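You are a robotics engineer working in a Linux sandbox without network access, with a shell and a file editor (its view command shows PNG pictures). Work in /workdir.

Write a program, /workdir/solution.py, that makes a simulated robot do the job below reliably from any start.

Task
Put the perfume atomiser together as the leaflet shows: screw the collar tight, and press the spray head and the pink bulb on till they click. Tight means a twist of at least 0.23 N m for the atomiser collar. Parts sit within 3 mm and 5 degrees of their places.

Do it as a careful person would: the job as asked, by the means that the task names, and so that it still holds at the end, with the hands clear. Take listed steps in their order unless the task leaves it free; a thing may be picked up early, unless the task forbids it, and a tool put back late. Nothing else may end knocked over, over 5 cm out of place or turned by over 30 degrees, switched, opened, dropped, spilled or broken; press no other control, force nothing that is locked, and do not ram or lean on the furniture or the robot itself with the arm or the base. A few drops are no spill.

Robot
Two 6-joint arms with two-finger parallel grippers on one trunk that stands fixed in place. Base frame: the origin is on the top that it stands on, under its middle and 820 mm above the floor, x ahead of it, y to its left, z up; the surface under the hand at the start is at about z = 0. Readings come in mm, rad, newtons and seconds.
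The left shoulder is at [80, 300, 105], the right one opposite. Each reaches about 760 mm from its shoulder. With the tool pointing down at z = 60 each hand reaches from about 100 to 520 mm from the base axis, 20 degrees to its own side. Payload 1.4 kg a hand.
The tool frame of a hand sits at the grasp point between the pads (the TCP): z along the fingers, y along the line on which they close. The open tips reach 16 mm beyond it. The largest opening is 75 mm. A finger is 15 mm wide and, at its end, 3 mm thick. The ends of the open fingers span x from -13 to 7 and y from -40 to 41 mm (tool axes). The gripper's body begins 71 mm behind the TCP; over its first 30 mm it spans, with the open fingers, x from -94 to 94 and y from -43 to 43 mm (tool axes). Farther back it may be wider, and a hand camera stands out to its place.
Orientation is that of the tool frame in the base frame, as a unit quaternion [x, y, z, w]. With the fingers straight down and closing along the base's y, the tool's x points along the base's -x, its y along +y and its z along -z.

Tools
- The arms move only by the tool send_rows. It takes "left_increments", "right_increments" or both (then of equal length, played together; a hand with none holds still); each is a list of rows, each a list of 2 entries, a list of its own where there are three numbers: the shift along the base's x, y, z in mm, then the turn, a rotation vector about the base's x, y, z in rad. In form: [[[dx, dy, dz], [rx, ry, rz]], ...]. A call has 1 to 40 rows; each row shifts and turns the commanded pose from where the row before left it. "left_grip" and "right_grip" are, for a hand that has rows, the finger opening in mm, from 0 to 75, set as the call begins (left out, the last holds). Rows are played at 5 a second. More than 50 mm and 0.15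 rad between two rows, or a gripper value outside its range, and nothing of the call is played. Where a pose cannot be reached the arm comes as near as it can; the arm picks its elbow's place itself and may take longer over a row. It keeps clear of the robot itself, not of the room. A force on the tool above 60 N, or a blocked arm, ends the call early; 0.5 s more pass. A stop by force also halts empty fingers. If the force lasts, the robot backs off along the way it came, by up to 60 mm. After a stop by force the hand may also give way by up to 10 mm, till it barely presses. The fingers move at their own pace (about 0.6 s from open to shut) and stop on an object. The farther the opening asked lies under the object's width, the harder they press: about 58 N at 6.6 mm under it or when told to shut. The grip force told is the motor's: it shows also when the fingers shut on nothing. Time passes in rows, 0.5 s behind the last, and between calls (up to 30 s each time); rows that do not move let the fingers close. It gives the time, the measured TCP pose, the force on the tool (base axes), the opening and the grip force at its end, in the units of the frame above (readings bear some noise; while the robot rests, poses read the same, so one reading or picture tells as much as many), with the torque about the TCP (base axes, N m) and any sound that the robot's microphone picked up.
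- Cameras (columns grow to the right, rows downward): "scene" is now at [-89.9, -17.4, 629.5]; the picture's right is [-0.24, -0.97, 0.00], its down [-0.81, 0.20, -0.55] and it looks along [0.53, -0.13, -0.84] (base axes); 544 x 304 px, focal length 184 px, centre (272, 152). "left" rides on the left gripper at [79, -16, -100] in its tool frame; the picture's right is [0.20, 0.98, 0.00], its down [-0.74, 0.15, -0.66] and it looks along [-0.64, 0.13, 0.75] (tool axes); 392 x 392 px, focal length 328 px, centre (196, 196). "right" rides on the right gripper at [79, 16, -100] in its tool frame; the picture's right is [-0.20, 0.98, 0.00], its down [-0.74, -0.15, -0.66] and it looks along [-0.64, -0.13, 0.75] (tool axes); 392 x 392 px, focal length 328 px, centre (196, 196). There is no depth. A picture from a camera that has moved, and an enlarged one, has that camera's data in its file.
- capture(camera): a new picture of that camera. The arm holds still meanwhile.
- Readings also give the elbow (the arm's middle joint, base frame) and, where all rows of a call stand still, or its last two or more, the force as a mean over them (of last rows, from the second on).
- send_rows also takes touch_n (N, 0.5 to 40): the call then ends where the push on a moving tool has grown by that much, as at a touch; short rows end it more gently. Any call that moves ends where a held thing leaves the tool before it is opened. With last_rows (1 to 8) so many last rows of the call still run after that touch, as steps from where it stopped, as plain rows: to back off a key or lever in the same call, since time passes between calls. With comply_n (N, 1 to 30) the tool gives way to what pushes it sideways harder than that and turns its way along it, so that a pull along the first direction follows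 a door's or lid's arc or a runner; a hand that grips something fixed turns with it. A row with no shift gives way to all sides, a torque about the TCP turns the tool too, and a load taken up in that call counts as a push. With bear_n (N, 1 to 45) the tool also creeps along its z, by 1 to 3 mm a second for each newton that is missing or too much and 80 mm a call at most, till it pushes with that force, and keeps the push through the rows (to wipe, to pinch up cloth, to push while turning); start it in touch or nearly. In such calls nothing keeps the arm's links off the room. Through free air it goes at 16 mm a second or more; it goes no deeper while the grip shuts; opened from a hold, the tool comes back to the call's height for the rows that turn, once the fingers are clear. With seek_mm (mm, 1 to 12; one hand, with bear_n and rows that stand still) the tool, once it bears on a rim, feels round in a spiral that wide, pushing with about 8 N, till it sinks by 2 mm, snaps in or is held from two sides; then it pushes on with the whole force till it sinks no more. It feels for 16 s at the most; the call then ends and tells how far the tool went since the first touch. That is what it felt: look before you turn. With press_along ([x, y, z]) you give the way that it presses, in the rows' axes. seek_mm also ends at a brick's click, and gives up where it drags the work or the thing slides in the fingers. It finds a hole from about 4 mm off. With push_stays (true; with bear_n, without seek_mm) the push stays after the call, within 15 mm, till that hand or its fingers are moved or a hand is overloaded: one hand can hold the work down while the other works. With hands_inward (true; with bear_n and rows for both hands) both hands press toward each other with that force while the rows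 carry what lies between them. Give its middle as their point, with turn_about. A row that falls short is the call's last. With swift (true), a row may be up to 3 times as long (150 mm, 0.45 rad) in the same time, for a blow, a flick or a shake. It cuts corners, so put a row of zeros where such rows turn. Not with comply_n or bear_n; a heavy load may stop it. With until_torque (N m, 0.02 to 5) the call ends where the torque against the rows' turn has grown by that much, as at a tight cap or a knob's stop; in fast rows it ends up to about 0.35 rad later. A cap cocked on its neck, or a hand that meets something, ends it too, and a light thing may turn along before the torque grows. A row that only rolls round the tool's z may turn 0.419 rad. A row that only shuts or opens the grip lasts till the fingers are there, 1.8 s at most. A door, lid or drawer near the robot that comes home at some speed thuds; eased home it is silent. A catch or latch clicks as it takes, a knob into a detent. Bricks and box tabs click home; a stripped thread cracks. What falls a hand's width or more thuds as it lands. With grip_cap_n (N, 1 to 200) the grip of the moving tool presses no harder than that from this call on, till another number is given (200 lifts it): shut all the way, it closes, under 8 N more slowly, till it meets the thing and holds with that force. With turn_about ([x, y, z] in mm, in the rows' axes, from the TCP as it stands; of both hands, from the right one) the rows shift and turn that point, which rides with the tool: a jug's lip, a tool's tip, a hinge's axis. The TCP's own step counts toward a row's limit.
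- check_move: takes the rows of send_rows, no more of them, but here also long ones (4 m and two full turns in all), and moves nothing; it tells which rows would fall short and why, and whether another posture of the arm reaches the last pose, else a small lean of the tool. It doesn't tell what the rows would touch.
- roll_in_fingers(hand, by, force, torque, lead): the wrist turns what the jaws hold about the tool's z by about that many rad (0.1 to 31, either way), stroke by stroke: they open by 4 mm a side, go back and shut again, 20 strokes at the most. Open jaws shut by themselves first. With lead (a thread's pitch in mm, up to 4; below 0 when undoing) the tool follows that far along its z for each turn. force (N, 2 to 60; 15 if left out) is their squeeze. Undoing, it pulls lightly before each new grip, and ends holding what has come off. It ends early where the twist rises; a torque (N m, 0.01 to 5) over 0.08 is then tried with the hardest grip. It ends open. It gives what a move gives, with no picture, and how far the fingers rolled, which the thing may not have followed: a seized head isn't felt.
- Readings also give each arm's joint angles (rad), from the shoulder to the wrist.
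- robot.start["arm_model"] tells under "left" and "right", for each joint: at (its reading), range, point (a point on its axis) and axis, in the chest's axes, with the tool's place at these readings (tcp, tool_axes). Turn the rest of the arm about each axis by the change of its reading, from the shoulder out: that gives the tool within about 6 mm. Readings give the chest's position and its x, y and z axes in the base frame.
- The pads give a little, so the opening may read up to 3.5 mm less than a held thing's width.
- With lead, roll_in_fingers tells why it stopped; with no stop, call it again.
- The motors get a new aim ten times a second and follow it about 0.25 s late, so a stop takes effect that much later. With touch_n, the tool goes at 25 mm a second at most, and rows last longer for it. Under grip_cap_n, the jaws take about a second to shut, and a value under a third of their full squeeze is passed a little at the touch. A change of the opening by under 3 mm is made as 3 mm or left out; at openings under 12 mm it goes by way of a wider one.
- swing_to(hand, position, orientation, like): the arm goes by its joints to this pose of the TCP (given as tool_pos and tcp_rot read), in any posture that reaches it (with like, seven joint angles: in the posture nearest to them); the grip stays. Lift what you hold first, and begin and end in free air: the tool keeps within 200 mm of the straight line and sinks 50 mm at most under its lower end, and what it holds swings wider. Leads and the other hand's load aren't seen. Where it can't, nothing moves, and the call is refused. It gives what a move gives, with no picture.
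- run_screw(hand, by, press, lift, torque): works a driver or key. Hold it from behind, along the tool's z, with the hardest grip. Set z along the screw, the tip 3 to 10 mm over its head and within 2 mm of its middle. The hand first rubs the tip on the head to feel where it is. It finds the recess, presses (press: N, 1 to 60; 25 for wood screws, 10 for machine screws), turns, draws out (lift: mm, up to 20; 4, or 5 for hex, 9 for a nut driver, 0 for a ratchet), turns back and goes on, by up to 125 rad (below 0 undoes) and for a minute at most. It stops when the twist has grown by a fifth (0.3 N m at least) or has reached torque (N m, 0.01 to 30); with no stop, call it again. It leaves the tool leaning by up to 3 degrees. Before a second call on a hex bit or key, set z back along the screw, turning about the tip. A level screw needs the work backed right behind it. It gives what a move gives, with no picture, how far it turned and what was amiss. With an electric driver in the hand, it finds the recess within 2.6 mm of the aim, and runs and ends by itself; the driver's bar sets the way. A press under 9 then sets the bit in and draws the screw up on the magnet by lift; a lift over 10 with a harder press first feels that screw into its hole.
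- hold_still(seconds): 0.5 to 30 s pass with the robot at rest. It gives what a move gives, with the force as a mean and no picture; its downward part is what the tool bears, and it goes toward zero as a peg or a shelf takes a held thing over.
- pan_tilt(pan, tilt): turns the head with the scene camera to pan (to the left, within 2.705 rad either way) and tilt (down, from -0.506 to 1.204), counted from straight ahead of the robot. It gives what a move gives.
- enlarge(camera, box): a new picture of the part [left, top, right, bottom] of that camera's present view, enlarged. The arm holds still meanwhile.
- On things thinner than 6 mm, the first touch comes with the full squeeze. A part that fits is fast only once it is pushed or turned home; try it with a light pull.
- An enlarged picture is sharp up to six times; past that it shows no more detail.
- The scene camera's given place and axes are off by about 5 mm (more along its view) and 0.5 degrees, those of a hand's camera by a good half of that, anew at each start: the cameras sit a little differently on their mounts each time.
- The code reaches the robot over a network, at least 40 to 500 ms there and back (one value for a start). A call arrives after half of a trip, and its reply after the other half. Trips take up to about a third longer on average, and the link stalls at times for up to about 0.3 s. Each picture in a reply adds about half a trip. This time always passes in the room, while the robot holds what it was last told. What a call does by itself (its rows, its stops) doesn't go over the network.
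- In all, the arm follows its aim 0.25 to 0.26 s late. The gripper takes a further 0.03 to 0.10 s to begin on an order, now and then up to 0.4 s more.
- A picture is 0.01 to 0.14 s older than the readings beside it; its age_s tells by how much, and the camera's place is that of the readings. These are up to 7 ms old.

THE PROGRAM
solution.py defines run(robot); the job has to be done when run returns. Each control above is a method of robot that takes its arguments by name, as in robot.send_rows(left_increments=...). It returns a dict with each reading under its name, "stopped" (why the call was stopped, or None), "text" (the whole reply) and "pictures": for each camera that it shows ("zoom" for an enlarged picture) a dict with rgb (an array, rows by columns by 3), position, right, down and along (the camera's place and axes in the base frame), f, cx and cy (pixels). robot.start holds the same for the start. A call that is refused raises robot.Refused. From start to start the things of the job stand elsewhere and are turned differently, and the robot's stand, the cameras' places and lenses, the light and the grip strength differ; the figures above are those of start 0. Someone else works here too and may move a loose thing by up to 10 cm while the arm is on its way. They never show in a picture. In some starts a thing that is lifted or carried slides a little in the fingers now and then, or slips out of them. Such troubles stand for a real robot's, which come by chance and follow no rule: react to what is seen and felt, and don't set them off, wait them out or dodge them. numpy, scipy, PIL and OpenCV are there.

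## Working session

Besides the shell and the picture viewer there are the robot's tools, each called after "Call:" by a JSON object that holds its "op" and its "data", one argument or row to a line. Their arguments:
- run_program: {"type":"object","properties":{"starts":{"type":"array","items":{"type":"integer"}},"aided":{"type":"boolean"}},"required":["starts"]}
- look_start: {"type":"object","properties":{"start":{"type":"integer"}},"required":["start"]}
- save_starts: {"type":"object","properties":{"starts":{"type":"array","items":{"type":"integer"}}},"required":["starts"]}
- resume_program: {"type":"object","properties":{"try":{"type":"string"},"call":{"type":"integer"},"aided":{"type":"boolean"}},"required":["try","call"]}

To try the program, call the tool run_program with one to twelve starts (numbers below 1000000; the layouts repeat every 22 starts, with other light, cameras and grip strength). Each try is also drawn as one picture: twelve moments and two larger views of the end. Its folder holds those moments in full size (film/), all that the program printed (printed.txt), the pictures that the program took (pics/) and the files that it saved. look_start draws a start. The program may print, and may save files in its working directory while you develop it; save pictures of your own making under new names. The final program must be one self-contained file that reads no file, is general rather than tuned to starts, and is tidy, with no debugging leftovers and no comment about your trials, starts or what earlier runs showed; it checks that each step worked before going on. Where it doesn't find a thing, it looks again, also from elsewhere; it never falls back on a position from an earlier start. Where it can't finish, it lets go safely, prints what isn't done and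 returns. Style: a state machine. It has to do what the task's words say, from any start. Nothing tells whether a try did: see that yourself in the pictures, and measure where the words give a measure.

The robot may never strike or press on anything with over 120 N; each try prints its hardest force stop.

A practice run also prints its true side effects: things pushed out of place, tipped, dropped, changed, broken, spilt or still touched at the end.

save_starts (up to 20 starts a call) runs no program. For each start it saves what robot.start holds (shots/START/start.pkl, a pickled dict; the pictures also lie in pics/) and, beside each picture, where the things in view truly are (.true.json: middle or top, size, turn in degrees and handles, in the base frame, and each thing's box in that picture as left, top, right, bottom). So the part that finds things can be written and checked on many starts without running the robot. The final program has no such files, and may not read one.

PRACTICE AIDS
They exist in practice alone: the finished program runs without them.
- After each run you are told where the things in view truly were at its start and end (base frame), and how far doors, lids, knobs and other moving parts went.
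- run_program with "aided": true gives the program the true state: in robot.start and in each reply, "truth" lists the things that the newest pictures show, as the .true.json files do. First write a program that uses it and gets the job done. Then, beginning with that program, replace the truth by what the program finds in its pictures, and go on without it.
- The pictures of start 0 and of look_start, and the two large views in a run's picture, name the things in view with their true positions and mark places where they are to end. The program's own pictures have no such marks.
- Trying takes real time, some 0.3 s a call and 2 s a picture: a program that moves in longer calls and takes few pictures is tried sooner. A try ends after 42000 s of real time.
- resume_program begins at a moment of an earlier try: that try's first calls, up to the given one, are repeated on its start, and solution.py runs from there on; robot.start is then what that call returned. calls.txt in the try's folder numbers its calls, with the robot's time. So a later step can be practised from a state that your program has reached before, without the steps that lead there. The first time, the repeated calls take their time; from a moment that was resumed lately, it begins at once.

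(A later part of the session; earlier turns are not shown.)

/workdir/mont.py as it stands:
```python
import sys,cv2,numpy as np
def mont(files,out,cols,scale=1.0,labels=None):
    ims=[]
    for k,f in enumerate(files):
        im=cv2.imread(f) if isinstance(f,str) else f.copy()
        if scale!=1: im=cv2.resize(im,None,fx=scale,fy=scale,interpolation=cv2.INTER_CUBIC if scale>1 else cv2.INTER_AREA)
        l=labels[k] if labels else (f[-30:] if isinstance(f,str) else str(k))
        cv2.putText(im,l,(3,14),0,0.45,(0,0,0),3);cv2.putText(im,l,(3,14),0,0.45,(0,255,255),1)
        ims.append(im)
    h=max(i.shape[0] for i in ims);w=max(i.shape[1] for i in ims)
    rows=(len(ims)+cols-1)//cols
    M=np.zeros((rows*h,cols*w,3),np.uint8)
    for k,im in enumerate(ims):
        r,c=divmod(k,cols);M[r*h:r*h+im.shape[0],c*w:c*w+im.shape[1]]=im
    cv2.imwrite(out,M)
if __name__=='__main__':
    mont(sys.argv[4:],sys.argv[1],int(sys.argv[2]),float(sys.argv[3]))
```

View /workdir/v/a.png

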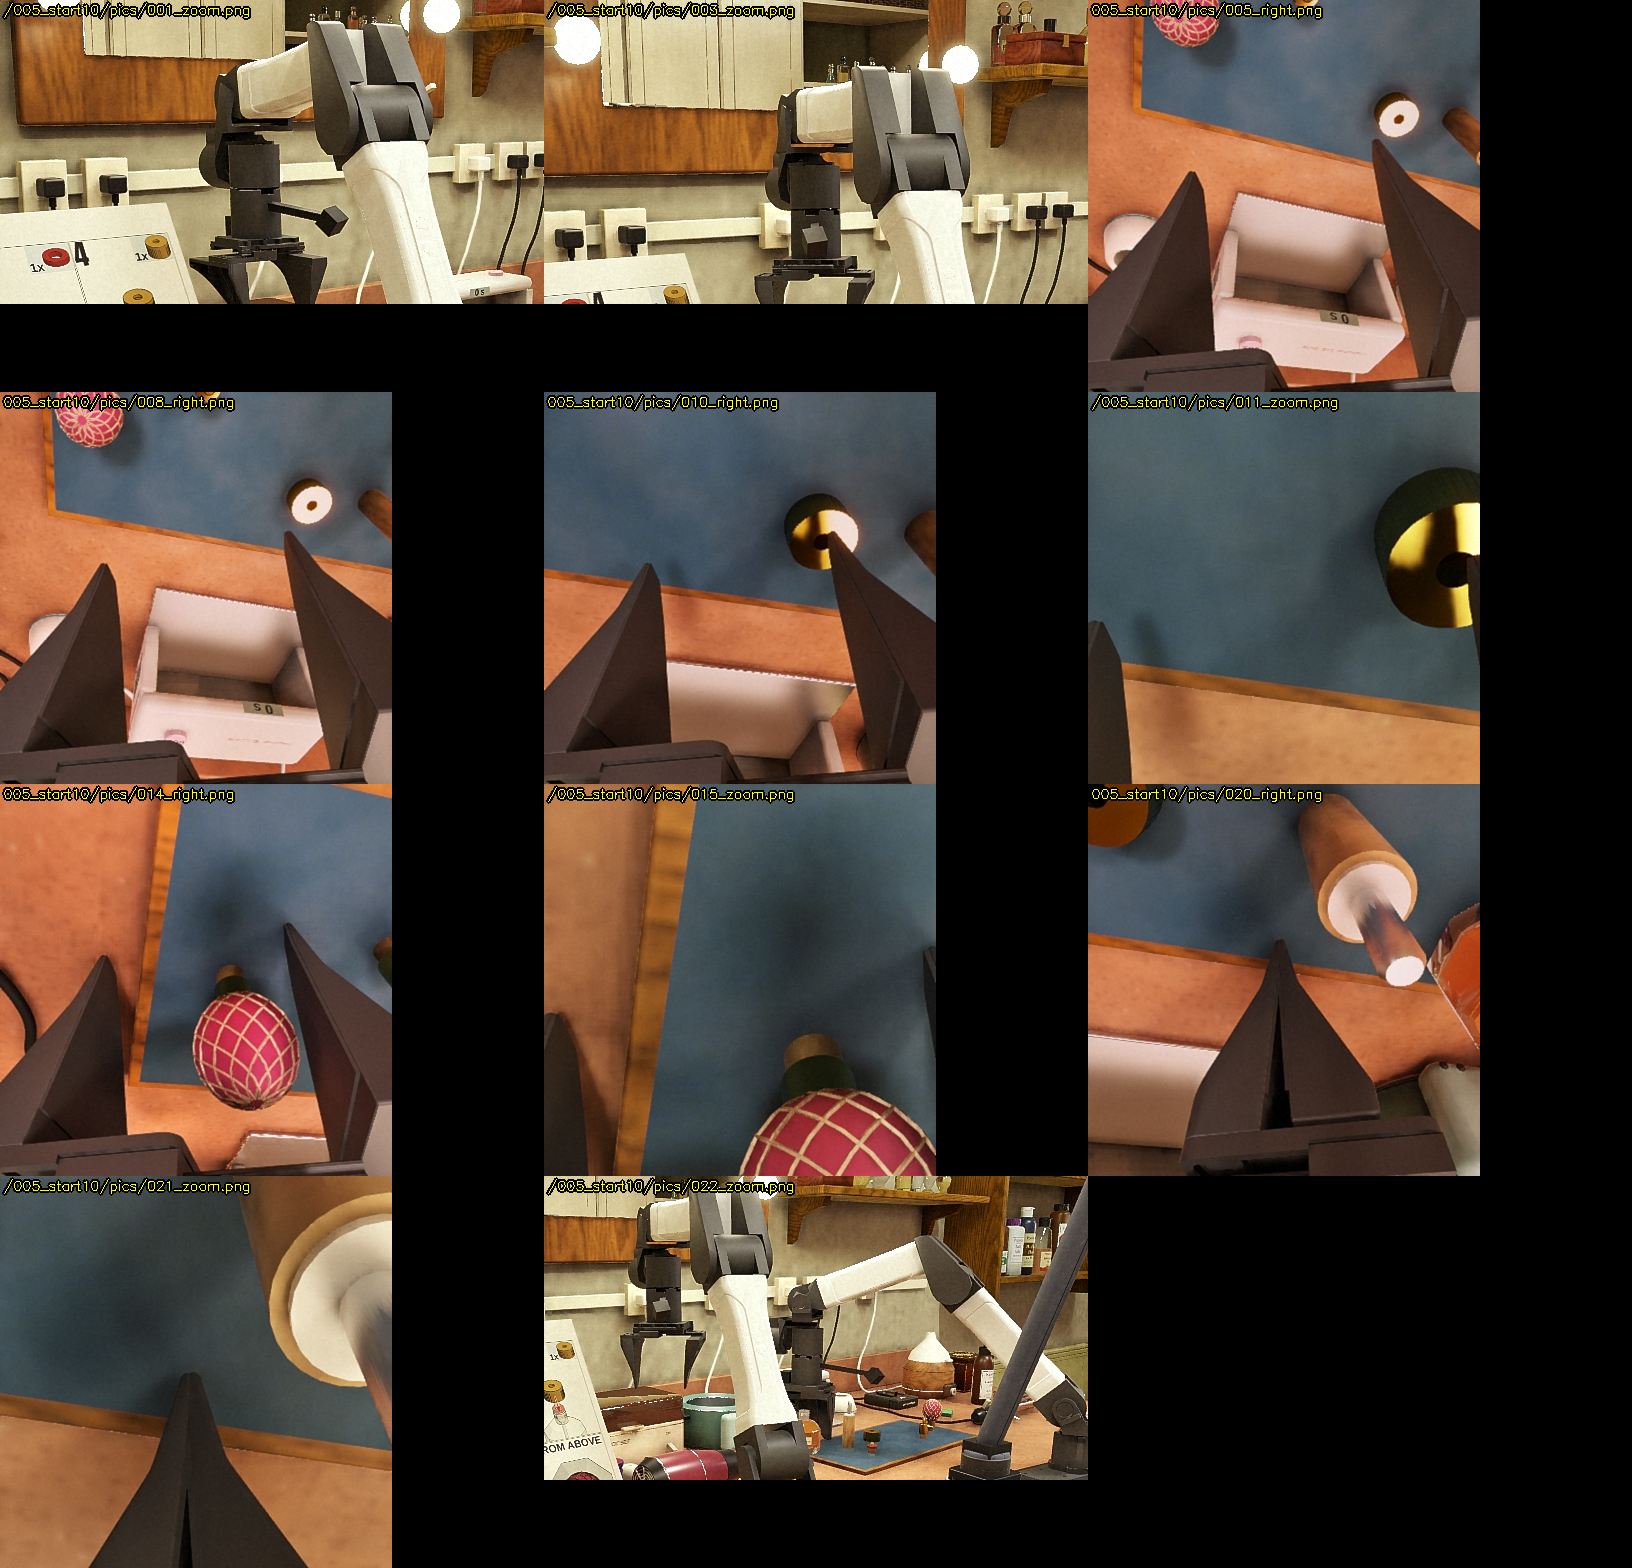

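```bash
cd /workdir; pip list 2>/dev/null | head -40; which gcc g++ cc clang; free -g; python3 - <<'E'
import pickle,numpy as np,json,glob
from scipy.spatial.transform import Rotation as Rot
np.set_printoptions(precision=2,suppress=True,linewidth=150)
def model(s,h):
    m=s['arm_model'][h]; idx=[0,1,3,4,5,6]
    return {k:np.array(m[k],float)[idx] for k in('at','range','point','axis')}|{'tcp':np.array(m['tcp']),'R':np.array(m['tool_axes']).T}
def fk(m,q):
    R=np.eye(3);t=np.zeros(3);P=[];A=[]
    for i in range(6):
        a=m['axis'][i]/np.linalg.norm(m['axis'][i]);p=m['point'][i]
        P.append(R@p+t);A.append(R@a)
        Q=Rot.from_rotvec(a*(q[i]-m['at'][i])).as_matrix()
        t=t+R@(p-Q@p);R=R@Q
    return R@m['tcp']+t,R@m['R'],np.array(P),np.array(A)
for i in (0,1,16):
    s=pickle.load(open(f'shots/{i}/start.pkl','rb'))
    for h in('left','right'):
        m=model(s,h); p,R,P,A=fk(m,[0,0,np.pi/2,np.pi/2,np.pi/2,0])
        print(i,h,p,R.ravel()); 
        if i==0: print(np.c_[P,A])
for i in range(22):
    T={}
    for j in (i,i+22):
      for f in glob.glob(f'shots/{j}/pics/*.true.json'):
        for t in json.load(open(f))['things']: T.setdefault(t['name'],t)
    if 'atomiser parts board' not in T: continue
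    b=T['atomiser parts board'];s=b['size'][0]/380;a=np.radians(b['yaw']);R=np.array([[np.cos(a),np.sin(a)],[-np.sin(a),np.cos(a)]])
    print(i,round(s,3),{n[-6:]:np.r_[R@(np.array(T[n]['centre'][:2])-b['centre'][:2])/s,(T[n]['centre'][2]-b['foot_top_z'][0])/s].round(0).tolist() for n in('dip tube','sealing ring','spray head','atomiser bulb','atomiser collar','cut glass flacon') if n in T})
E
```

```text
               total        used        free      shared  buff/cache   available
Mem:               3           0           3           0           0           3
Swap:              0           0           0
0 left [281.   300.01  83.74] [-1.  0.  0.  0.  1. -0. -0. -0. -1.]
[[ 60.   300.   -40.9    0.     0.    -1.  ]
 [ 80.   300.02   0.     0.     1.     0.  ]
 [ 80.   300.   264.03   0.     1.    -0.  ]
 [324.94 299.94 324.03   0.     1.    -0.  ]
 [364.5  299.99 250.01   1.    -0.    -0.  ]
 [324.98 300.02 214.73  -0.     0.     1.  ]]
0 right [ 281.02 -299.96   83.74] [-1.  0.  0.  0.  1.  0.  0.  0. -1.]
[[  60.   -300.    -40.9     0.      0.      1.  ]
 [  80.05 -299.98    0.     -0.      1.      0.  ]
 [  79.96 -299.97  264.03   -0.      1.      0.  ]
 [ 324.96 -299.99  324.03   -0.      1.      0.  ]
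 [ 364.54 -299.99  250.05   -1.     -0.     -0.  ]
 [ 325.03 -299.95  214.72    0.      0.     -1.  ]]
1 left [280.98 299.94  83.71] [-1.  0.  0.  0.  1. -0.  0. -0. -1.]
1 right [ 281.02 -299.96   83.74] [-1. -0. -0. -0.  1. -0. -0.  0. -1.]
16 left [281.01 300.    83.81] [-1. -0.  0.  0.  1. -0. -0. -0. -1.]
16 right [ 280.98 -300.04   83.69] [-1.  0.  0.  0.  1.  0. -0.  0. -1.]
1 1.0 {'y head': [80.0, -39.0, 34.0], 'r bulb': [148.0, -6.0, 46.0], 'collar': [41.0, 68.0, 18.0], 'flacon': [-159.0, -37.0, 47.0]}
2 1.037 {'y head': [79.0, -39.0, 34.0], 'r bulb': [148.0, -6.0, 45.0], 'collar': [7.0, -77.0, 17.0], 'flacon': [-169.0, 42.0, 47.0]}
3 0.984 {'y head': [80.0, -38.0, 34.0], 'r bulb': [148.0, -4.0, 46.0], 'collar': [34.0, -75.0, 17.0], 'flacon': [-219.0, -43.0, 43.0]}
4 1.071 {'y head': [80.0, -39.0, 33.0], 'r bulb': [148.0, -5.0, 45.0], 'collar': [-152.0, 61.0, 17.0], 'flacon': [15.0, -57.0, 47.0]}
5 0.942 {'p tube': [-85.0, 25.0, 54.0], 'r bulb': [148.0, -6.0, 46.0], 'collar': [-198.0, 29.0, 15.0], 'flacon': [-8.0, -19.0, 47.0]}
8 1.021 {'p tube': [-85.0, 24.0, 54.0], 'y head': [80.0, -39.0, 33.0], 'r bulb': [148.0, -6.0, 45.0], 'collar': [23.0, -71.0, 18.0], 'flacon': [-175.0, 48.0, 47.0]}
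10 0.947 {'y head': [80.0, -38.0, 34.0], 'r bulb': [148.0, -5.0, 45.0], 'collar': [-25.0, 32.0, 18.0], 'flacon': [-175.0, 57.0, 48.0]}
14 0.937 {'y head': [80.0, -38.0, 34.0], 'r bulb': [148.0, -4.0, 46.0], 'collar': [80.0, 25.0, 18.0], 'flacon': [-6.0, 63.0, 47.0]}
15 0.982 {'r bulb': [148.0, -4.0, 46.0], 'collar': [-121.0, 76.0, 17.0], 'flacon': [-19.0, 27.0, 47.0]}
16 1.0 {'r bulb': [147.0, -7.0, 46.0], 'collar': [-2.0, 80.0, 18.0], 'flacon': [-167.0, 45.0, 47.0]}
17 0.934 {'y head': [80.0, -38.0, 34.0], 'r bulb': [149.0, -5.0, 46.0], 'collar': [81.0, 25.0, 18.0], 'flacon': [-172.0, 1.0, 47.0]}
18 0.997 {'r bulb': [148.0, -6.0, 45.0], 'collar': [-140.0, -35.0, 17.0], 'flacon': [-166.0, 46.0, 46.0]}
20 0.958 {'r bulb': [148.0, -5.0, 45.0], 'collar': [36.0, 57.0, 17.0], 'flacon': [-179.0, -4.0, 47.0]}which: no gcc in (/usr/local/sbin:/usr/local/bin:/usr/sbin:/usr/bin:/sbin:/bin)
which: no g++ in (/usr/local/sbin:/usr/local/bin:/usr/sbin:/usr/bin:/sbin:/bin)
which: no cc in (/usr/local/sbin:/usr/local/bin:/usr/sbin:/usr/bin:/sbin:/bin)
which: no clang in (/usr/local/sbin:/usr/local/bin:/usr/sbin:/usr/bin:/sbin:/bin)
```

```bash
cd /workdir; cat > kin.py <<'E'
import numpy as np, pickle
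from scipy.spatial.transform import Rotation as Rot
DOWN=np.diag([-1.,1,-1])
def Rv(v): return Rot.from_rotvec(v).as_matrix()
def Rx(a): c,s=np.cos(a),np.sin(a); return np.array([[1,0,0],[0,c,-s],[0,s,c]])
def Ry(a): c,s=np.cos(a),np.sin(a); return np.array([[c,0,s],[0,1,0],[-s,0,c]])
def Rz(a): c,s=np.cos(a),np.sin(a); return np.array([[c,-s,0],[s,c,0],[0,0,1]])
def rvec(R): return Rot.from_matrix(R).as_rotvec()
BASE={'left':np.array([60,300,105.]),'right':np.array([60,-300,105.])}
SIGN={'left':np.array([-1,1,1,1,1,1.]),'right':np.array([1,1,1,1,-1,-1.])}
HOME=np.array([0,0,np.pi/2,np.pi/2,np.pi/2,0])
LO=np.array([-2.583,-1.536,0.035,-1.536,0.035,-2.059]);HI=np.array([3.019,2.059,3.054,1.536,3.107,2.059])
def fk(h,q,full=False):
    a=SIGN[h]*(np.asarray(q)-HOME)
    R1=Rz(a[0]);p2=BASE[h]+R1@[20,0,0]
    R2=R1@Ry(a[1]);p3=p2+R2@[0,0,264]
    R3=R2@Ry(a[2]);p4=p3+R3@[245,0,60]
    R4=R3@Ry(a[3]);p5=p4+R4@[0,0,-74]
    R5=R4@Rx(a[4]);R6=R5@Rz(a[5])
    p=p5+R6@[-44,0,-166.3]
    if full:
        return p,R6@DOWN,np.array([BASE[h],p2,p3,p4,p5,p5]),SIGN[h][:,None]*np.array([R1[:,2],R1[:,1],R1[:,1],R1[:,1],R4[:,0],R5[:,2]])
    return p,R6@DOWN
def jac(h,q):
    p,R,P,A=fk(h,q,True)
    return np.vstack([np.cross(A,p-P).T,A.T])
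def ik(h,p,R):
    R6=R@DOWN
    w=np.asarray(p,float)-R6@[-44,0,-166.3]-BASE[h]
    a1=np.arctan2(w[1],w[0]);M=Rz(-a1)@R6
    a5=np.arcsin(np.clip(-M[1,2],-1,1));pit=np.arctan2(M[0,2],M[2,2]);a6=np.arctan2(M[1,0],M[1,1])
    r=np.hypot(w[0],w[1])-20+74*np.sin(pit);z=w[2]+74*np.cos(pit)
    L=np.hypot(245,60);d=np.hypot(r,z)
    c=(264**2+d*d-L*L)/(2*264*d)
    if abs(c)>1: return None
    a2=np.arctan2(r,z)-np.arccos(c)
    a23=np.arctan2(60,245)-np.arctan2(z-264*np.cos(a2),r-264*np.sin(a2))
    return HOME+SIGN[h]*np.array([a1,a2,a23-a2,pit-a23,a5,a6])
def margin(q): return -1 if q is None else min((q-LO).min(),(HI-q).min())
def joints(r,h): return np.delete(np.array(r[h+'_joint angles'],float),2)
def pose(r,h): return np.array(r[h+'_tool_pos'],float),Rot.from_quat(r[h+'_tcp_rot']).as_matrix()
E
python3 - <<'E'
from kin import *
np.set_printoptions(precision=4,suppress=True,linewidth=150)
for i in (0,1,16):
    s=pickle.load(open(f'shots/{i}/start.pkl','rb'))
    for h in('left','right'):
        q=joints(s,h);p,R=pose(s,h)
        print(fk(h,q)[0]-p, ik(h,p,R)-q)
print('max z by radius / outward tilt')
for r in range(150,520,35):
    print(r,[max([z for z in range(0,450,2) if margin(ik('right',[60+r,-300,z],Ry(-np.radians(t))@DOWN))>0.04],default=0) for t in (0,10,20,30,40)],
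    [max([z for z in range(0,450,2) if margin(ik('right',[60+r,-300,z],Rz(t)@DOWN))>0.04],default=0) for t in (.8,1.5)])
E
cat > lib1.py <<'E'
class B:
    def __init__(s,robot):
        s.r=robot; s.last=robot.start; s.log=[]; s.cmd={}
    def call(s,name,**k):
        r=getattr(s.r,name)(**k)
        if 'left_tool_pos' in r: s.last=r
        s.log.append((name,k,r,{h:(c[0].copy(),c[1].copy()) for h,c in s.cmd.items()})); return r
    def swing(s,h,p,R):
        q=ik(h,p,R); s.cmd[h]=(np.array(p,float),R)
        return s.call('swing_to',hand=h,position=list(map(float,p)),orientation=list(Rot.from_matrix(R).as_quat()),like=list(np.insert(q,2,0)))
    def path(s,h,poses,**k):
        p0,R0=s.cmd[h];rows=[]
        for p,R in poses:
            assert margin(ik(h,p,R))>0.005,(p,ik(h,p,R))
            rows.append([(p-p0).tolist(),rvec(R@R0.T).tolist()]);p0,R0=p,R
        s.cmd[h]=(p0,R0)
        return s.call('send_rows',**{h+'_increments':rows},**k)
    def move(s,h,p,R=None,step=30,rstep=0.12,hold=0,**k):
        p0,R0=s.cmd[h]; p=np.array(p,float)
        if R is None:R=R0
        rv=rvec(R@R0.T)
        n=int(max(1,np.ceil(np.linalg.norm(p-p0)/step),np.ceil(np.linalg.norm(rv)/rstep)))
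        return s.path(h,[(p0+(p-p0)*i/n,Rv(rv*i/n)@R0) for i in range(1,n+1)]+[(p,R)]*hold,**k)
    def movej(s,h,q,hold=0,**k):
        q0=ik(h,*s.cmd[h]);n=1
        while True:
            P=[fk(h,q0+(q-q0)*i/n) for i in range(n+1)]
            if all(np.linalg.norm(a[0]-b[0])<35 and np.linalg.norm(rvec(a[1]@b[1].T))<.13 for a,b in zip(P,P[1:])):break
            n+=1
        return s.path(h,P[1:]+P[-1:]*hold,**k)
    def err(s,h): return ik(h,*pose(s.last,h))-ik(h,*s.cmd[h])
    def save(s): pickle.dump(s.log,open('log.pkl','wb'))
np.set_printoptions(precision=1,suppress=True,linewidth=170)
E
cat kin.py lib1.py > solution.py; cat >> solution.py <<'E'
def run(robot):
    b=B(robot);h='right'
    p=np.array([270,-130,130.]);R=Rz(.6)@DOWN
    r=b.swing(h,p,R);print(r['text'])
    q0=ik(h,p,R)
    print('swing',b.err(h)*1e3)
    for k in range(3):
        b.call('hold_still',seconds=1);print('rest',b.err(h)*1e3)
    for d in [10,20,30,40,50,45,40,35,30,25,20,15,10,5,0,-5,-10,-20,-30,-25,-20,-15,-10,-5,0,5,10]:
        r=b.movej(h,q0+np.array([1,1,1,-1,1,1])*d*1e-3)
        print(d,(ik(h,*pose(r,h))-q0)*1e3*[1,1,1,-1,1,1],(joints(r,h)-q0)*1e3*[1,1,1,-1,1,1],r[h+'_ft_force'],r[h+'_wrist_torque'])
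    for k in range(2):
        b.call('hold_still',seconds=2);print('rest',b.err(h)*1e3)
    b.save()
E
```

```text
[ 0.0329 -0.3551  0.3857] [-0.0007  0.0013 -0.      0.0003  0.0008  0.0003]
[0.0304 0.0857 0.0999] [-0.0006  0.0022 -0.0017  0.0015 -0.0004  0.0005]
[-0.3485  0.1346  0.0257] [ 0.0002  0.001  -0.0014 -0.0001 -0.0003  0.0002]
[-0.0212  0.106   0.4203] [-0.0001  0.0004  0.0012 -0.0011  0.0005  0.0008]
[-0.1174 -0.1931 -0.1015] [-0.0011  0.001  -0.0015  0.0007 -0.0012 -0.0002]
[-0.1973  0.1107 -0.1297] [-0.001  -0.0007  0.0002 -0.001  -0.0015 -0.0001]
max z by radius / outward tilt
150 [158, 186, 216, 254, 298] [156, 146]
185 [166, 198, 234, 274, 318] [164, 158]
220 [170, 206, 244, 286, 334] [168, 166]
255 [168, 208, 250, 294, 342] [168, 170]
290 [162, 206, 252, 298, 346] [164, 168]
325 [150, 198, 248, 296, 346] [154, 162]
360 [132, 186, 238, 290, 342] [138, 150]
395 [108, 168, 226, 280, 332] [116, 134]
430 [72, 142, 204, 262, 316] [86, 110]
465 [14, 106, 176, 238, 294] [38, 76]
500 [0, 46, 134, 202, 262] [0, 24]
```

Call:
{"op": "run_program", "data": {
  "starts": [0,1]
}}

```text
start 0: the program ran to its end; ended at 36 s after 33 calls; force stops 0; side effects: none; picture: runs/006_start0/film.png
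truly, at the start (base frame, mm): cut glass flacon middle [265.0, -125.0, 49.0], turned 137.0 degrees; atomiser collar middle [275.0, -312.0, 18.0], turned 102.0 degrees; spray head middle [202.0, -384.0, 35.0], turned -97.0 degrees; atomiser bulb middle [229.0, -459.0, 47.0], turned -97.0 degrees; curling wand switch middle [180.0, -579.0, 44.0], turned to -0.0 degrees (shut 0.0, open 50.0); hot roller middle [361.0, 256.0, 30.0], turned 83.0 degrees; cleaner start button middle [445.0, 337.0, 25.0], slid to -0.0 (shut 0.0, open 3.0); curling wand middle [174.0, -679.0, 18.0], turned -97.0 degrees; ultrasonic cleaner lid middle [522.0, 378.0, 99.0], turned to -0.0 degrees (shut 0.0, open 100.0); ultrasonic cleaner middle [518.0, 379.0, 47.0], turned -97.0 degrees; hair dryer middle [327.0, 169.0, 35.0], turned -97.0 degrees; rechargeable cell middle [285.0, -592.0, 8.0], turned -77.0 degrees; hair dryer cord middle [577.0, 272.0, 55.0]; roller heater lid middle [513.0, 133.0, 101.0], turned to -0.0 degrees (shut 0.0, open 95.0); roller heater middle [513.0, 133.0, 35.0], turned -97.0 degrees; atomiser leaflet middle [349.0, 517.0, 132.0], turned -98.0 degrees
truly, at the end (base frame, mm): cut glass flacon middle [265.0, -125.0, 49.0], turned 137.0 degrees; dip tube middle [288.0, -220.0, 56.0], turned -97.0 degrees; atomiser collar middle [275.0, -312.0, 18.0], turned 102.0 degrees; hot roller middle [361.0, 256.0, 30.0], turned 83.0 degrees; cleaner start button middle [445.0, 337.0, 25.0], slid to -0.0 (shut 0.0, open 3.0); ultrasonic cleaner lid middle [522.0, 378.0, 99.0], turned to -0.0 degrees (shut 0.0, open 100.0); wax heat dial middle [391.0, -80.0, 40.0], turned to 0.0 degrees (shut 0.0, open 140.0); ultrasonic cleaner middle [518.0, 379.0, 47.0], turned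 -97.0 degrees; hair dryer middle [327.0, 169.0, 35.0], turned -97.0 degrees; hair dryer cord middle [577.0, 272.0, 55.0]; roller heater lid middle [513.0, 133.0, 101.0], turned to -0.0 degrees (shut 0.0, open 95.0); atomiser parts board middle [252.0, -306.0, 36.0], turned -97.0 degrees; roller heater middle [513.0, 133.0, 35.0], turned -97.0 degrees; wax warmer middle [478.0, -90.0, 37.0], turned -97.0 degrees; atomiser leaflet middle [349.0, 517.0, 132.0], turned -98.0 degrees; roller heater switch middle [435.0, 66.0, 28.0], turned to -0.0 degrees (shut 0.0, open 50.0)
truly, parts that move: curling wand switch turns from 0 (shut) to 50 (open) degrees: -0 at the start, -0 to -0 on the way, -0 at the end; cleaner start button slides from 0 (shut) to 3 (open) mm: -0 at the start, -0 to -0 on the way, -0 at the end; ultrasonic cleaner lid turns from 0 (shut) to 100 (open) degrees: -0 at the start, -0 to -0 on the way, -0 at the end; roller heater lid turns from 0 (shut) to 95 (open) degrees: -0 at the start, -0 to -0 on the way, -0 at the end; wax heat dial turns from 0 (shut) to 140 (open) degrees: 0 at the start, 0 to 0 on the way, 0 at the end; roller heater switch turns from 0 (shut) to 50 (open) degrees: -0 at the start, -0 to -0 on the way, -0 at the end
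.7 43.2 42.8 37.  41.9] [42.7 39.7 43.7 42.  36.2 40.7] [-0.4, -1.6, 0.4] [0.03, 0.03, -0.01]
40 [40.3 40.9 42.3 41.1 36.3 41.9] [39.7 39.7 43.7 42.  35.2 40.7] [-0.1, -0.8, -0.1] [0.01, -0.05, -0.02]
35 [39.3 39.3 43.4 40.7 36.3 40.9] [39.7 39.7 42.7 40.  35.2 40.7] [-0.6, -0.2, -1.1] [0.04, -0.01, -0.01]
30 [37.1 39.  40.4 34.6 33.  40.6] [37.7 39.7 38.7 33.  33.2 40.7] [-2.0, -1.0, -2.8] [0.0, 0.0, -0.02]
25 [35.  40.4 38.  31.1 34.  41. ] [33.7 39.7 38.7 31.  33.2 40.7] [-0.9, -0.2, -2.0] [-0.03, -0.05, -0.06]
20 [31.1 40.3 38.1 29.4 33.5 32.8] [30.7 39.7 38.7 31.  33.2 31.7] [-0.4, 1.2, -3.1] [0.01, -0.05, -0.02]
15 [23.5 35.2 31.7 25.1 32.4 29.4] [23.7 34.7 31.7 26.  31.2 28.7] [-0.5, 0.6, -2.2] [0.0, -0.05, -0.04]
10 [14.6 32.2 23.4 17.2 25.5 17.8] [14.7 32.7 22.7 16.  26.2 17.7] [-0.5, 0.6, -1.8] [0.01, -0.02, -0.07]
5 [15.4 28.3 17.5 12.6 23.3 16.5] [14.7 27.7 17.7 14.  22.2 16.7] [0.5, 0.3, -1.8] [0.0, -0.06, -0.02]
0 [ 8.2 23.4 13.4  7.5 14.1 13.6] [ 7.7 23.7 12.7  7.  14.2 12.7] [-0.6, 1.7, -1.7] [-0.01, -0.05, -0.05]
-5 [ 1.  16.6 10.3  5.   6.5  8.2] [ 0.7 16.7 10.7  5.   7.2  7.7] [-0.7, 1.0, -1.4] [0.0, -0.11, -0.03]
-10 [-3.7  9.4  4.8 -0.7  5.  -0.3] [-4.3  8.7  5.7  0.   3.2 -1.3] [-0.9, 1.4, -1.2] [-0.03, -0.1, -0.04]
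-20 [-13.3   2.4  -8.3 -14.6  -5.4  -8.1] [-13.3   2.7  -8.3 -14.   -4.8  -8.3] [0.0, 2.3, -1.7] [-0.04, -0.1, -0.04]
-30 [-23.2  -7.9 -16.1 -21.1 -13.8 -13.5] [-23.3  -5.3 -17.3 -23.  -13.8 -13.3] [-0.4, 0.2, -2.1] [-0.04, -0.08, -0.03]
-25 [-22.9  -9.3 -18.1 -21.9 -15.  -17.6] [-21.3  -9.3 -17.3 -21.  -13.8 -17.3] [1.6, 1.0, -0.8] [-0.04, -0.05, -0.05]
-20 [-20.   -8.6 -18.8 -22.6 -13.1 -16.7] [-20.3  -9.3 -17.3 -21.  -13.8 -17.3] [0.2, 1.3, -0.8] [-0.03, -0.03, -0.03]
-15 [-18.3 -10.8 -17.1 -21.1 -12.4 -16.9] [-18.3  -9.3 -17.3 -21.  -11.8 -17.3] [1.0, 0.8, 0.7] [-0.02, 0.02, 0.0]
-10 [-17.3 -10.4 -17.1 -20.8 -12.4 -15.9] [-16.3  -9.3 -17.3 -21.  -10.8 -15.3] [0.0, -0.1, 0.2] [-0.01, 0.03, 0.01]
-5 [-14.8  -8.9 -18.2 -17.3  -9.2 -15.8] [-15.3  -9.3 -17.3 -18.  -10.8 -15.3] [0.2, -1.4, 0.2] [-0.01, 0.01, 0.05]
0 [-10.5  -9.7 -11.6 -11.6  -9.1 -13.4] [-11.3  -9.3 -13.3 -12.  -10.8 -13.3] [0.6, -0.6, 1.5] [0.01, 0.03, 0.09]
5 [ -4.3  -9.7  -5.4  -5.2  -9.1 -11.7] [ -4.3  -9.3  -6.3  -5.   -8.8 -11.3] [0.6, -0.9, 1.4] [-0.03, 0.04, 0.04]
10 [ 0.3 -6.1  0.1 -2.  -4.9 -2.7] [-1.3 -5.3  0.7 -2.  -4.8 -3.3] [1.1, -1.5, 1.1] [0.01, 0.06, 0.06]
rest [ -5.9 -15.5 -10.5  10.1 -14.1  -8.9]
rest [ -5.9 -15.5 -10.5  10.1 -14.1  -8.9]

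start 1: the program ran to its end; ended at 36 s after 33 calls; force stops 0; side effects: none; picture: runs/006_start1/film.png
truly, at the start (base frame, mm): cut glass flacon middle [269.0, -51.0, 39.0], turned -136.0 degrees; atomiser collar middle [374.0, -251.0, 10.0], turned -177.0 degrees; atomiser bulb middle [300.0, -358.0, 38.0], turned -90.0 degrees; hair dryer switch middle [365.0, 291.0, 40.0], turned to -0.0 degrees (shut 0.0, open 50.0); hot roller middle [372.0, 348.0, 22.0], turned 90.0 degrees; hair dryer middle [348.0, 258.0, 28.0], turned -90.0 degrees; roller heater lid middle [537.0, 244.0, 94.0], turned to -0.0 degrees (shut 0.0, open 95.0); nail lamp button middle [561.0, -246.0, 101.0], slid to -0.0 (shut 0.0, open 3.0); roller heater switch middle [468.0, 169.0, 21.0], turned to -0.0 degrees (shut 0.0, open 50.0); atomiser parts board middle [306.0, -210.0, 27.0], turned -90.0 degrees; roller heater middle [538.0, 244.0, 27.0], turned -90.0 degrees; cleaner start button middle [445.0, 439.0, 17.0], slid to -0.0 (shut 0.0, open 3.0); nail lamp middle [541.0, -191.0, 45.0], turned -90.0 degrees; curling wand cord middle [557.0, -417.0, 41.0]; toothbrush charger middle [567.0, -371.0, 9.0], turned -90.0 degrees; hair dryer cord middle [584.0, 391.0, 48.0]
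truly, at the end (base frame, mm): cut glass flacon middle [269.0, -51.0, 39.0], turned -136.0 degrees; dip tube middle [332.0, -125.0, 46.0], turned -90.0 degrees; sealing ring middle [277.0, -125.0, 12.0], turned -90.0 degrees; atomiser collar middle [374.0, -251.0, 10.0], turned -177.0 degrees; atomiser bulb middle [300.0, -358.0, 38.0], turned -90.0 degrees; hair dryer switch middle [365.0, 291.0, 40.0], turned to -0.0 degrees (shut 0.0, open 50.0); hot roller middle [372.0, 348.0, 22.0], turned 90.0 degrees; hair dryer middle [348.0, 258.0, 28.0], turned -90.0 degrees; roller heater lid middle [537.0, 244.0, 94.0], turned to -0.0 degrees (shut 0.0, open 95.0); atomiser parts board middle [306.0, -210.0, 27.0], turned -90.0 degrees; roller heater switch middle [468.0, 169.0, 21.0], turned to -0.0 degrees (shut 0.0, open 50.0); roller heater middle [538.0, 244.0, 27.0], turned -90.0 degrees; cleaner start button middle [445.0, 439.0, 17.0], slid to -0.0 (shut 0.0, open 3.0); hair dryer cord middle [584.0, 391.0, 48.0]; ultrasonic cleaner lid middle [517.0, 489.0, 92.0], turned to -0.0 degrees (shut 0.0, open 100.0); wax heat dial middle [441.0, 19.0, 32.0], turned to 0.0 degrees (shut 0.0, open 140.0)
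truly, parts that move: hair dryer switch turns from 0 (shut) to 50 (open) degrees: -0 at the start, -0 to -0 on the way, -0 at the end; roller heater lid turns from 0 (shut) to 95 (open) degrees: -0 at the start, -0 to -0 on the way, -0 at the end; nail lamp button slides from 0 (shut) to 3 (open) mm: -0 at the start, -0 to -0 on the way, -0 at the end; roller heater switch turns from 0 (shut) to 50 (open) degrees: -0 at the start, -0 to -0 on the way, -0 at the end; cleaner start button slides from 0 (shut) to 3 (open) mm: -0 at the start, -0 to -0 on the way, -0 at the end; ultrasonic cleaner lid turns from 0 (shut) to 100 (open) degrees: -0 at the start, -0 to -0 on the way, -0 at the end; wax heat dial turns from 0 (shut) to 140 (open) degrees: 0 at the start, 0 to 0 on the way, 0 at the end
.4 36.6] [40.7 37.7 33.7 37.  42.2 36.7] [0.5, 1.7, 1.5] [-0.01, 0.07, 0.0]
40 [41.3 37.7 34.3 34.9 40.6 36.6] [40.7 37.7 33.7 35.  40.2 36.7] [-0.3, -0.3, -0.5] [0.01, 0.0, 0.02]
35 [40.1 37.8 34.3 34.9 40.6 37.8] [39.7 37.7 33.7 35.  40.2 36.7] [-0.7, 0.0, -0.3] [-0.01, -0.01, -0.02]
30 [37.1 38.8 33.2 33.9 38.  36.7] [37.7 37.7 33.7 35.  38.2 35.7] [-0.3, 1.1, 0.4] [-0.03, -0.02, -0.03]
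25 [34.1 38.6 34.3 33.  37.3 35.7] [33.7 37.7 33.7 33.  38.2 35.7] [-1.5, 0.3, -1.7] [-0.04, -0.12, -0.06]
20 [22.  38.6 33.3 27.3 29.1 29.7] [21.7 37.7 33.7 28.  29.2 29.7] [-0.2, 0.6, -1.7] [-0.02, -0.05, -0.01]
15 [22.2 35.5 34.7 23.7 28.3 28. ] [21.7 35.7 33.7 23.  28.2 26.7] [-0.6, 0.6, -3.0] [0.02, -0.03, -0.08]
10 [18.4 34.4 25.6 17.7 23.7 24.1] [18.7 34.7 26.7 17.  22.2 23.7] [-1.1, 0.8, -2.9] [0.03, -0.06, -0.08]
5 [12.2 23.2 25.1 17.4 17.7 17.7] [12.7 23.7 24.7 16.  19.2 16.7] [-0.5, 0.1, -1.9] [-0.03, -0.06, -0.06]
0 [ 7.9 19.9 20.4 12.8 14.9 15.3] [ 7.7 18.7 21.7 14.  16.2 16.7] [-1.2, 0.9, -2.8] [0.0, -0.06, -0.07]
-5 [ 4.7 14.  18.4 10.9 10.9 10. ] [ 5.7 15.7 17.7 10.  10.2  9.7] [0.2, 0.2, -2.8] [0.0, -0.06, -0.06]
-10 [-8.   6.8 15.3  5.1 -0.1  1.6] [-8.3  8.7 14.7  5.   0.2  2.7] [-0.4, 0.5, -2.4] [-0.03, -0.05, -0.02]
-20 [-12.5  -4.3   3.3  -4.5  -7.7  -5.4] [-13.3  -4.3   3.7  -5.   -8.8  -6.3] [-1.3, 0.3, -2.0] [-0.01, -0.09, -0.04]
-30 [-20.9 -10.6 -10.9 -16.8 -13.1 -17.6] [-20.3  -9.3 -12.3 -18.  -11.8 -17.3] [-0.5, 1.7, -1.9] [0.02, -0.03, -0.05]
-25 [-19.9 -11.2 -11.5 -19.8 -13.8 -18.5] [-20.3  -9.3 -12.3 -19.  -13.8 -17.3] [0.4, 1.8, -1.6] [-0.05, -0.02, -0.02]
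-20 [-18.8 -10.  -12.8 -20.6 -11.9 -17.4] [-20.3  -9.3 -12.3 -19.  -11.8 -17.3] [0.2, -0.1, -2.1] [0.01, 0.01, 0.01]
-15 [-16.2 -10.4 -11.2 -19.3 -12.  -17.3] [-16.3  -9.3 -12.3 -19.  -11.8 -17.3] [-1.6, 0.6, -1.7] [-0.03, -0.01, 0.01]
-10 [-15.  -10.  -11.7 -19.4 -12.  -18. ] [-15.3  -9.3 -12.3 -19.  -11.8 -17.3] [0.2, -1.0, -0.4] [-0.01, 0.03, -0.02]
-5 [-11.7  -9.2 -12.9 -20.5 -10.1 -14.7] [-11.3  -9.3 -12.3 -19.  -10.8 -17.3] [-1.0, -1.3, 0.6] [0.01, 0.01, 0.03]
0 [-10.3 -10.2 -11.5  -9.3 -10.3 -15.8] [ -9.3  -9.3 -12.3 -11.  -10.8 -15.3] [1.3, -1.2, 0.8] [0.0, 0.04, 0.09]
5 [ -1.6 -10.4  -9.9  -7.3  -5.8  -4.6] [ -2.3  -9.3 -12.3  -9.   -6.8  -4.3] [0.8, -0.7, 1.9] [-0.01, 0.04, 0.05]
10 [  3.7   1.3 -12.4  -7.8  -3.   -3.8] [  4.7  -0.3 -10.3  -7.   -3.8  -3.3] [1.2, -0.7, 1.5] [-0.02, 0.03, 0.05]
rest [ -6.5 -10.5 -15.4  13.3 -11.1 -12. ]
rest [ -6.5 -10.5 -15.4  13.3 -11.1 -12. ]
```

```bash
cd /workdir; cat >> lib1.py <<'E'
CAM={'right':(np.array([79,16,-100.]),np.array([[-.2,.98,0],[-.74,-.15,-.66],[-.64,-.13,.75]]).T),'left':(np.array([79,-16,-100.]),np.array([[.2,.98,0],[-.74,.15,-.66],[-.64,.13,.75]]).T)}
def az(h,p): return np.arctan2(p[1]-BASE[h][1],p[0]-BASE[h][0])
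def tool(a,tilt=0): return Rz(a)@Ry(-np.radians(tilt))@DOWN
def view(h,t,R,d): return np.array(t,float)-R@(CAM[h][0]+d*CAM[h][1][:,2])
def zoom(b,h,k,c=(196,196)):
    w=196/k; return b.call('enlarge',camera=h,box=[int(c[0]-w),int(c[1]-w),int(c[0]+w),int(c[1]+w)])
E
cat kin.py lib1.py > solution.py; cat >> solution.py <<'E'
def run(robot):
    b=B(robot);h='right'
    b.swing(h,np.array([300,-300,160.]),tool(0,20))
    for t,d,a0 in [((269,-51,55),190,None),((332,-125,72),170,None),((277,-125,12),165,None),((374,-251,10),165,None),((267,-290,26),165,-.7),((300,-358,35),175,None)]:
        for tilt in (28,0):
            a=az(h,t) if a0 is None else a0
            R=tool(a,tilt);p=view(h,t,R,d)
            q=b.cmd[h][0];b.move(h,[q[0],q[1],145]);b.move(h,[p[0],p[1],145],R);b.move(h,p,R)
            zoom(b,h,1.8 if d>180 else 3)
    b.move(h,[250,-250,150],DOWN)
    b.move(h,[280,-100,130],DOWN)
    R=tool(-1.3,50)
    b.swing('left',view('left',[300,-100,220],R,300),R)
    b.call('capture',camera='left')
    b.save()
E
```

```text
(no output)
```

Call:
{"op": "run_program", "data": {
  "starts": [1],
  "aided": true
}}

```text
start 1: the program ran to its end; ended at 66 s after 53 calls; force stops 0; side effects: none; picture: runs/007_start1/film.png
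truly, at the start (base frame, mm): cut glass flacon middle [269.0, -51.0, 39.0], turned -136.0 degrees; atomiser collar middle [374.0, -251.0, 10.0], turned -177.0 degrees; atomiser bulb middle [300.0, -358.0, 38.0], turned -90.0 degrees; hair dryer switch middle [365.0, 291.0, 40.0], turned to -0.0 degrees (shut 0.0, open 50.0); hot roller middle [372.0, 348.0, 22.0], turned 90.0 degrees; hair dryer middle [348.0, 258.0, 28.0], turned -90.0 degrees; roller heater lid middle [537.0, 244.0, 94.0], turned to -0.0 degrees (shut 0.0, open 95.0); nail lamp button middle [561.0, -246.0, 101.0], slid to -0.0 (shut 0.0, open 3.0); roller heater switch middle [468.0, 169.0, 21.0], turned to -0.0 degrees (shut 0.0, open 50.0); atomiser parts board middle [306.0, -210.0, 27.0], turned -90.0 degrees; roller heater middle [538.0, 244.0, 27.0], turned -90.0 degrees; cleaner start button middle [445.0, 439.0, 17.0], slid to -0.0 (shut 0.0, open 3.0); nail lamp middle [541.0, -191.0, 45.0], turned -90.0 degrees; curling wand cord middle [557.0, -417.0, 41.0]; toothbrush charger middle [567.0, -371.0, 9.0], turned -90.0 degrees; hair dryer cord middle [584.0, 391.0, 48.0]
truly, at the end (base frame, mm): cut glass flacon middle [270.0, -50.0, 39.0], turned -136.0 degrees; dip tube middle [333.0, -124.0, 46.0], turned -90.0 degrees; sealing ring middle [277.0, -124.0, 12.0], turned -90.0 degrees; atomiser collar middle [374.0, -251.0, 10.0], turned -177.0 degrees; spray head middle [267.0, -289.0, 26.0], turned -90.0 degrees; atomiser bulb middle [300.0, -358.0, 38.0], turned -90.0 degrees; atomiser parts board middle [306.0, -210.0, 27.0], turned -90.0 degrees; hair dryer middle [348.0, 258.0, 28.0], turned -90.0 degrees; wax warmer middle [529.0, 19.0, 30.0], turned -90.0 degrees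; nail lamp middle [541.0, -191.0, 45.0], turned -90.0 degrees; nail lamp button middle [561.0, -246.0, 101.0], slid to -0.0 (shut 0.0, open 3.0); wide middle drawer middle [98.0, 71.0, -111.0], slid to 0.0 (shut 0.0, open 240.0); hot roller middle [372.0, 348.0, 22.0], turned 90.0 degrees; roller heater lid middle [537.0, 244.0, 94.0], turned to -0.0 degrees (shut 0.0, open 95.0); roller heater middle [538.0, 244.0, 27.0], turned -90.0 degrees; nail lamp cord middle [659.0, -112.0, 74.0]
truly, parts that move: hair dryer switch turns from 0 (shut) to 50 (open) degrees: -0 at the start, -0 to -0 on the way, -0 at the end; roller heater lid turns from 0 (shut) to 95 (open) degrees: -0 at the start, -0 to -0 on the way, -0 at the end; nail lamp button slides from 0 (shut) to 3 (open) mm: -0 at the start, -0 to -0 on the way, -0 at the end; roller heater switch turns from 0 (shut) to 50 (open) degrees: -0 at the start, -0 to -0 on the way, -0 at the end; cleaner start button slides from 0 (shut) to 3 (open) mm: -0 at the start, -0 to -0 on the way, -0 at the end; ultrasonic cleaner lid turns from 0 (shut) to 100 (open) degrees: -0 at the start, -0 to -0 on the way, -0 at the end; wide middle drawer slides from 0 (shut) to 240 (open) mm: 0 at the start, 0 to 0 on the way, 0 at the end; wax heat dial turns from 0 (shut) to 140 (open) degrees: 0 at the start, 0 to 0 on the way, 0 at the end
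```

```bash
cd /workdir; python3 mont.py v/a.png 4 1 $(ls runs/007_start1/pics/*zoom.png); ls runs/007_start1/pics/*left.png
```

```text
runs/007_start1/pics/000_left.png
runs/007_start1/pics/064_left.png
```

View /workdir/v/a.png

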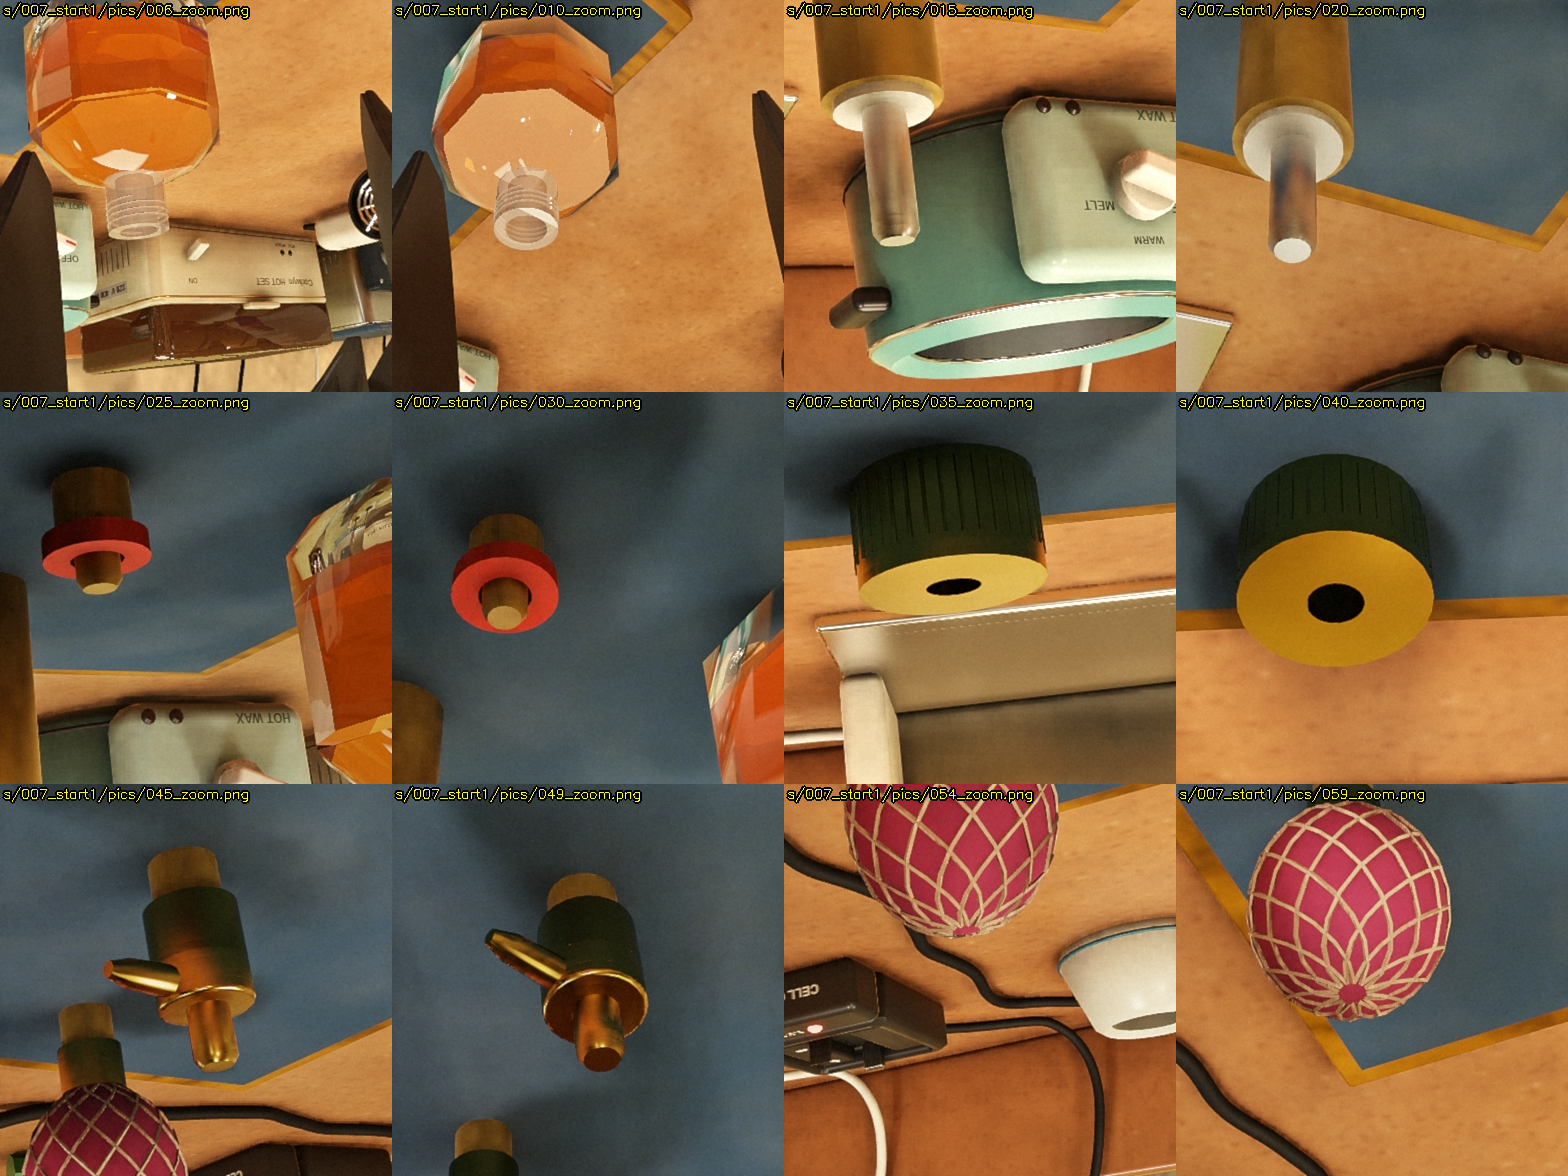

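```bash
cd /workdir; python3 - <<'E'
import cv2,pickle,numpy as np
L=pickle.load(open('runs/007_start1/log.pkl','rb'))
for n,k,r,c in L:
    if n=='send_rows' and np.linalg.norm(r['right_ft_force'])>5.5: print(r['t'],r['right_tool_pos'],r['right_ft_force'])
im=cv2.imread('runs/007_start1/pics/064_left.png')
cv2.imwrite('v/a.png',cv2.resize(im[::-1,::-1],None,fx=2,fy=2,interpolation=cv2.INTER_CUBIC))
print(L[-2][2]['text'])
E
```

```text
17.7 [305.2, -134.2, 142.4] [-3.9, -2.8, -2.7]
37.9 [350.1, -248.7, 142.5] [-5.4, -0.2, -2.6]
t: 65.3
left_tool_pos: [230.4, 62.6, 212.6]
left_tcp_rot: [0.538, 0.738, -0.248, 0.323]
left_ft_force: [1.0, 0.0, 0.6]
left_wrist_torque: [0.07, 0.02, 0.08]
left_opening: 74.9
left_grip_force: 0.0
left_joint angles: [0.792, -0.428, 0.0, 1.981, 0.813, 1.211, -0.319]
left_elbow: [-2.9, 364.0, 345.0]
right_tool_pos: [276.2, -101.1, 157.3]
right_tcp_rot: [-0.004, 1.0, -0.003, -0.002]
right_ft_force: [-4.3, -3.1, -2.5]
right_wrist_torque: [0.02, 0.0, 0.05]
right_opening: 74.9
right_grip_force: 0.0
right_joint angles: [0.654, 0.225, 0.0, 1.445, 1.475, 1.573, 0.646]
right_elbow: [122.9, -252.0, 362.1]
chest position: [-0.2, -0.1, 105.0]
chest axes: [[1.0, 0.0001, 0.0], [-0.0001, 1.0, 0.0], [0.0, 0.0, 1.0]]
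```

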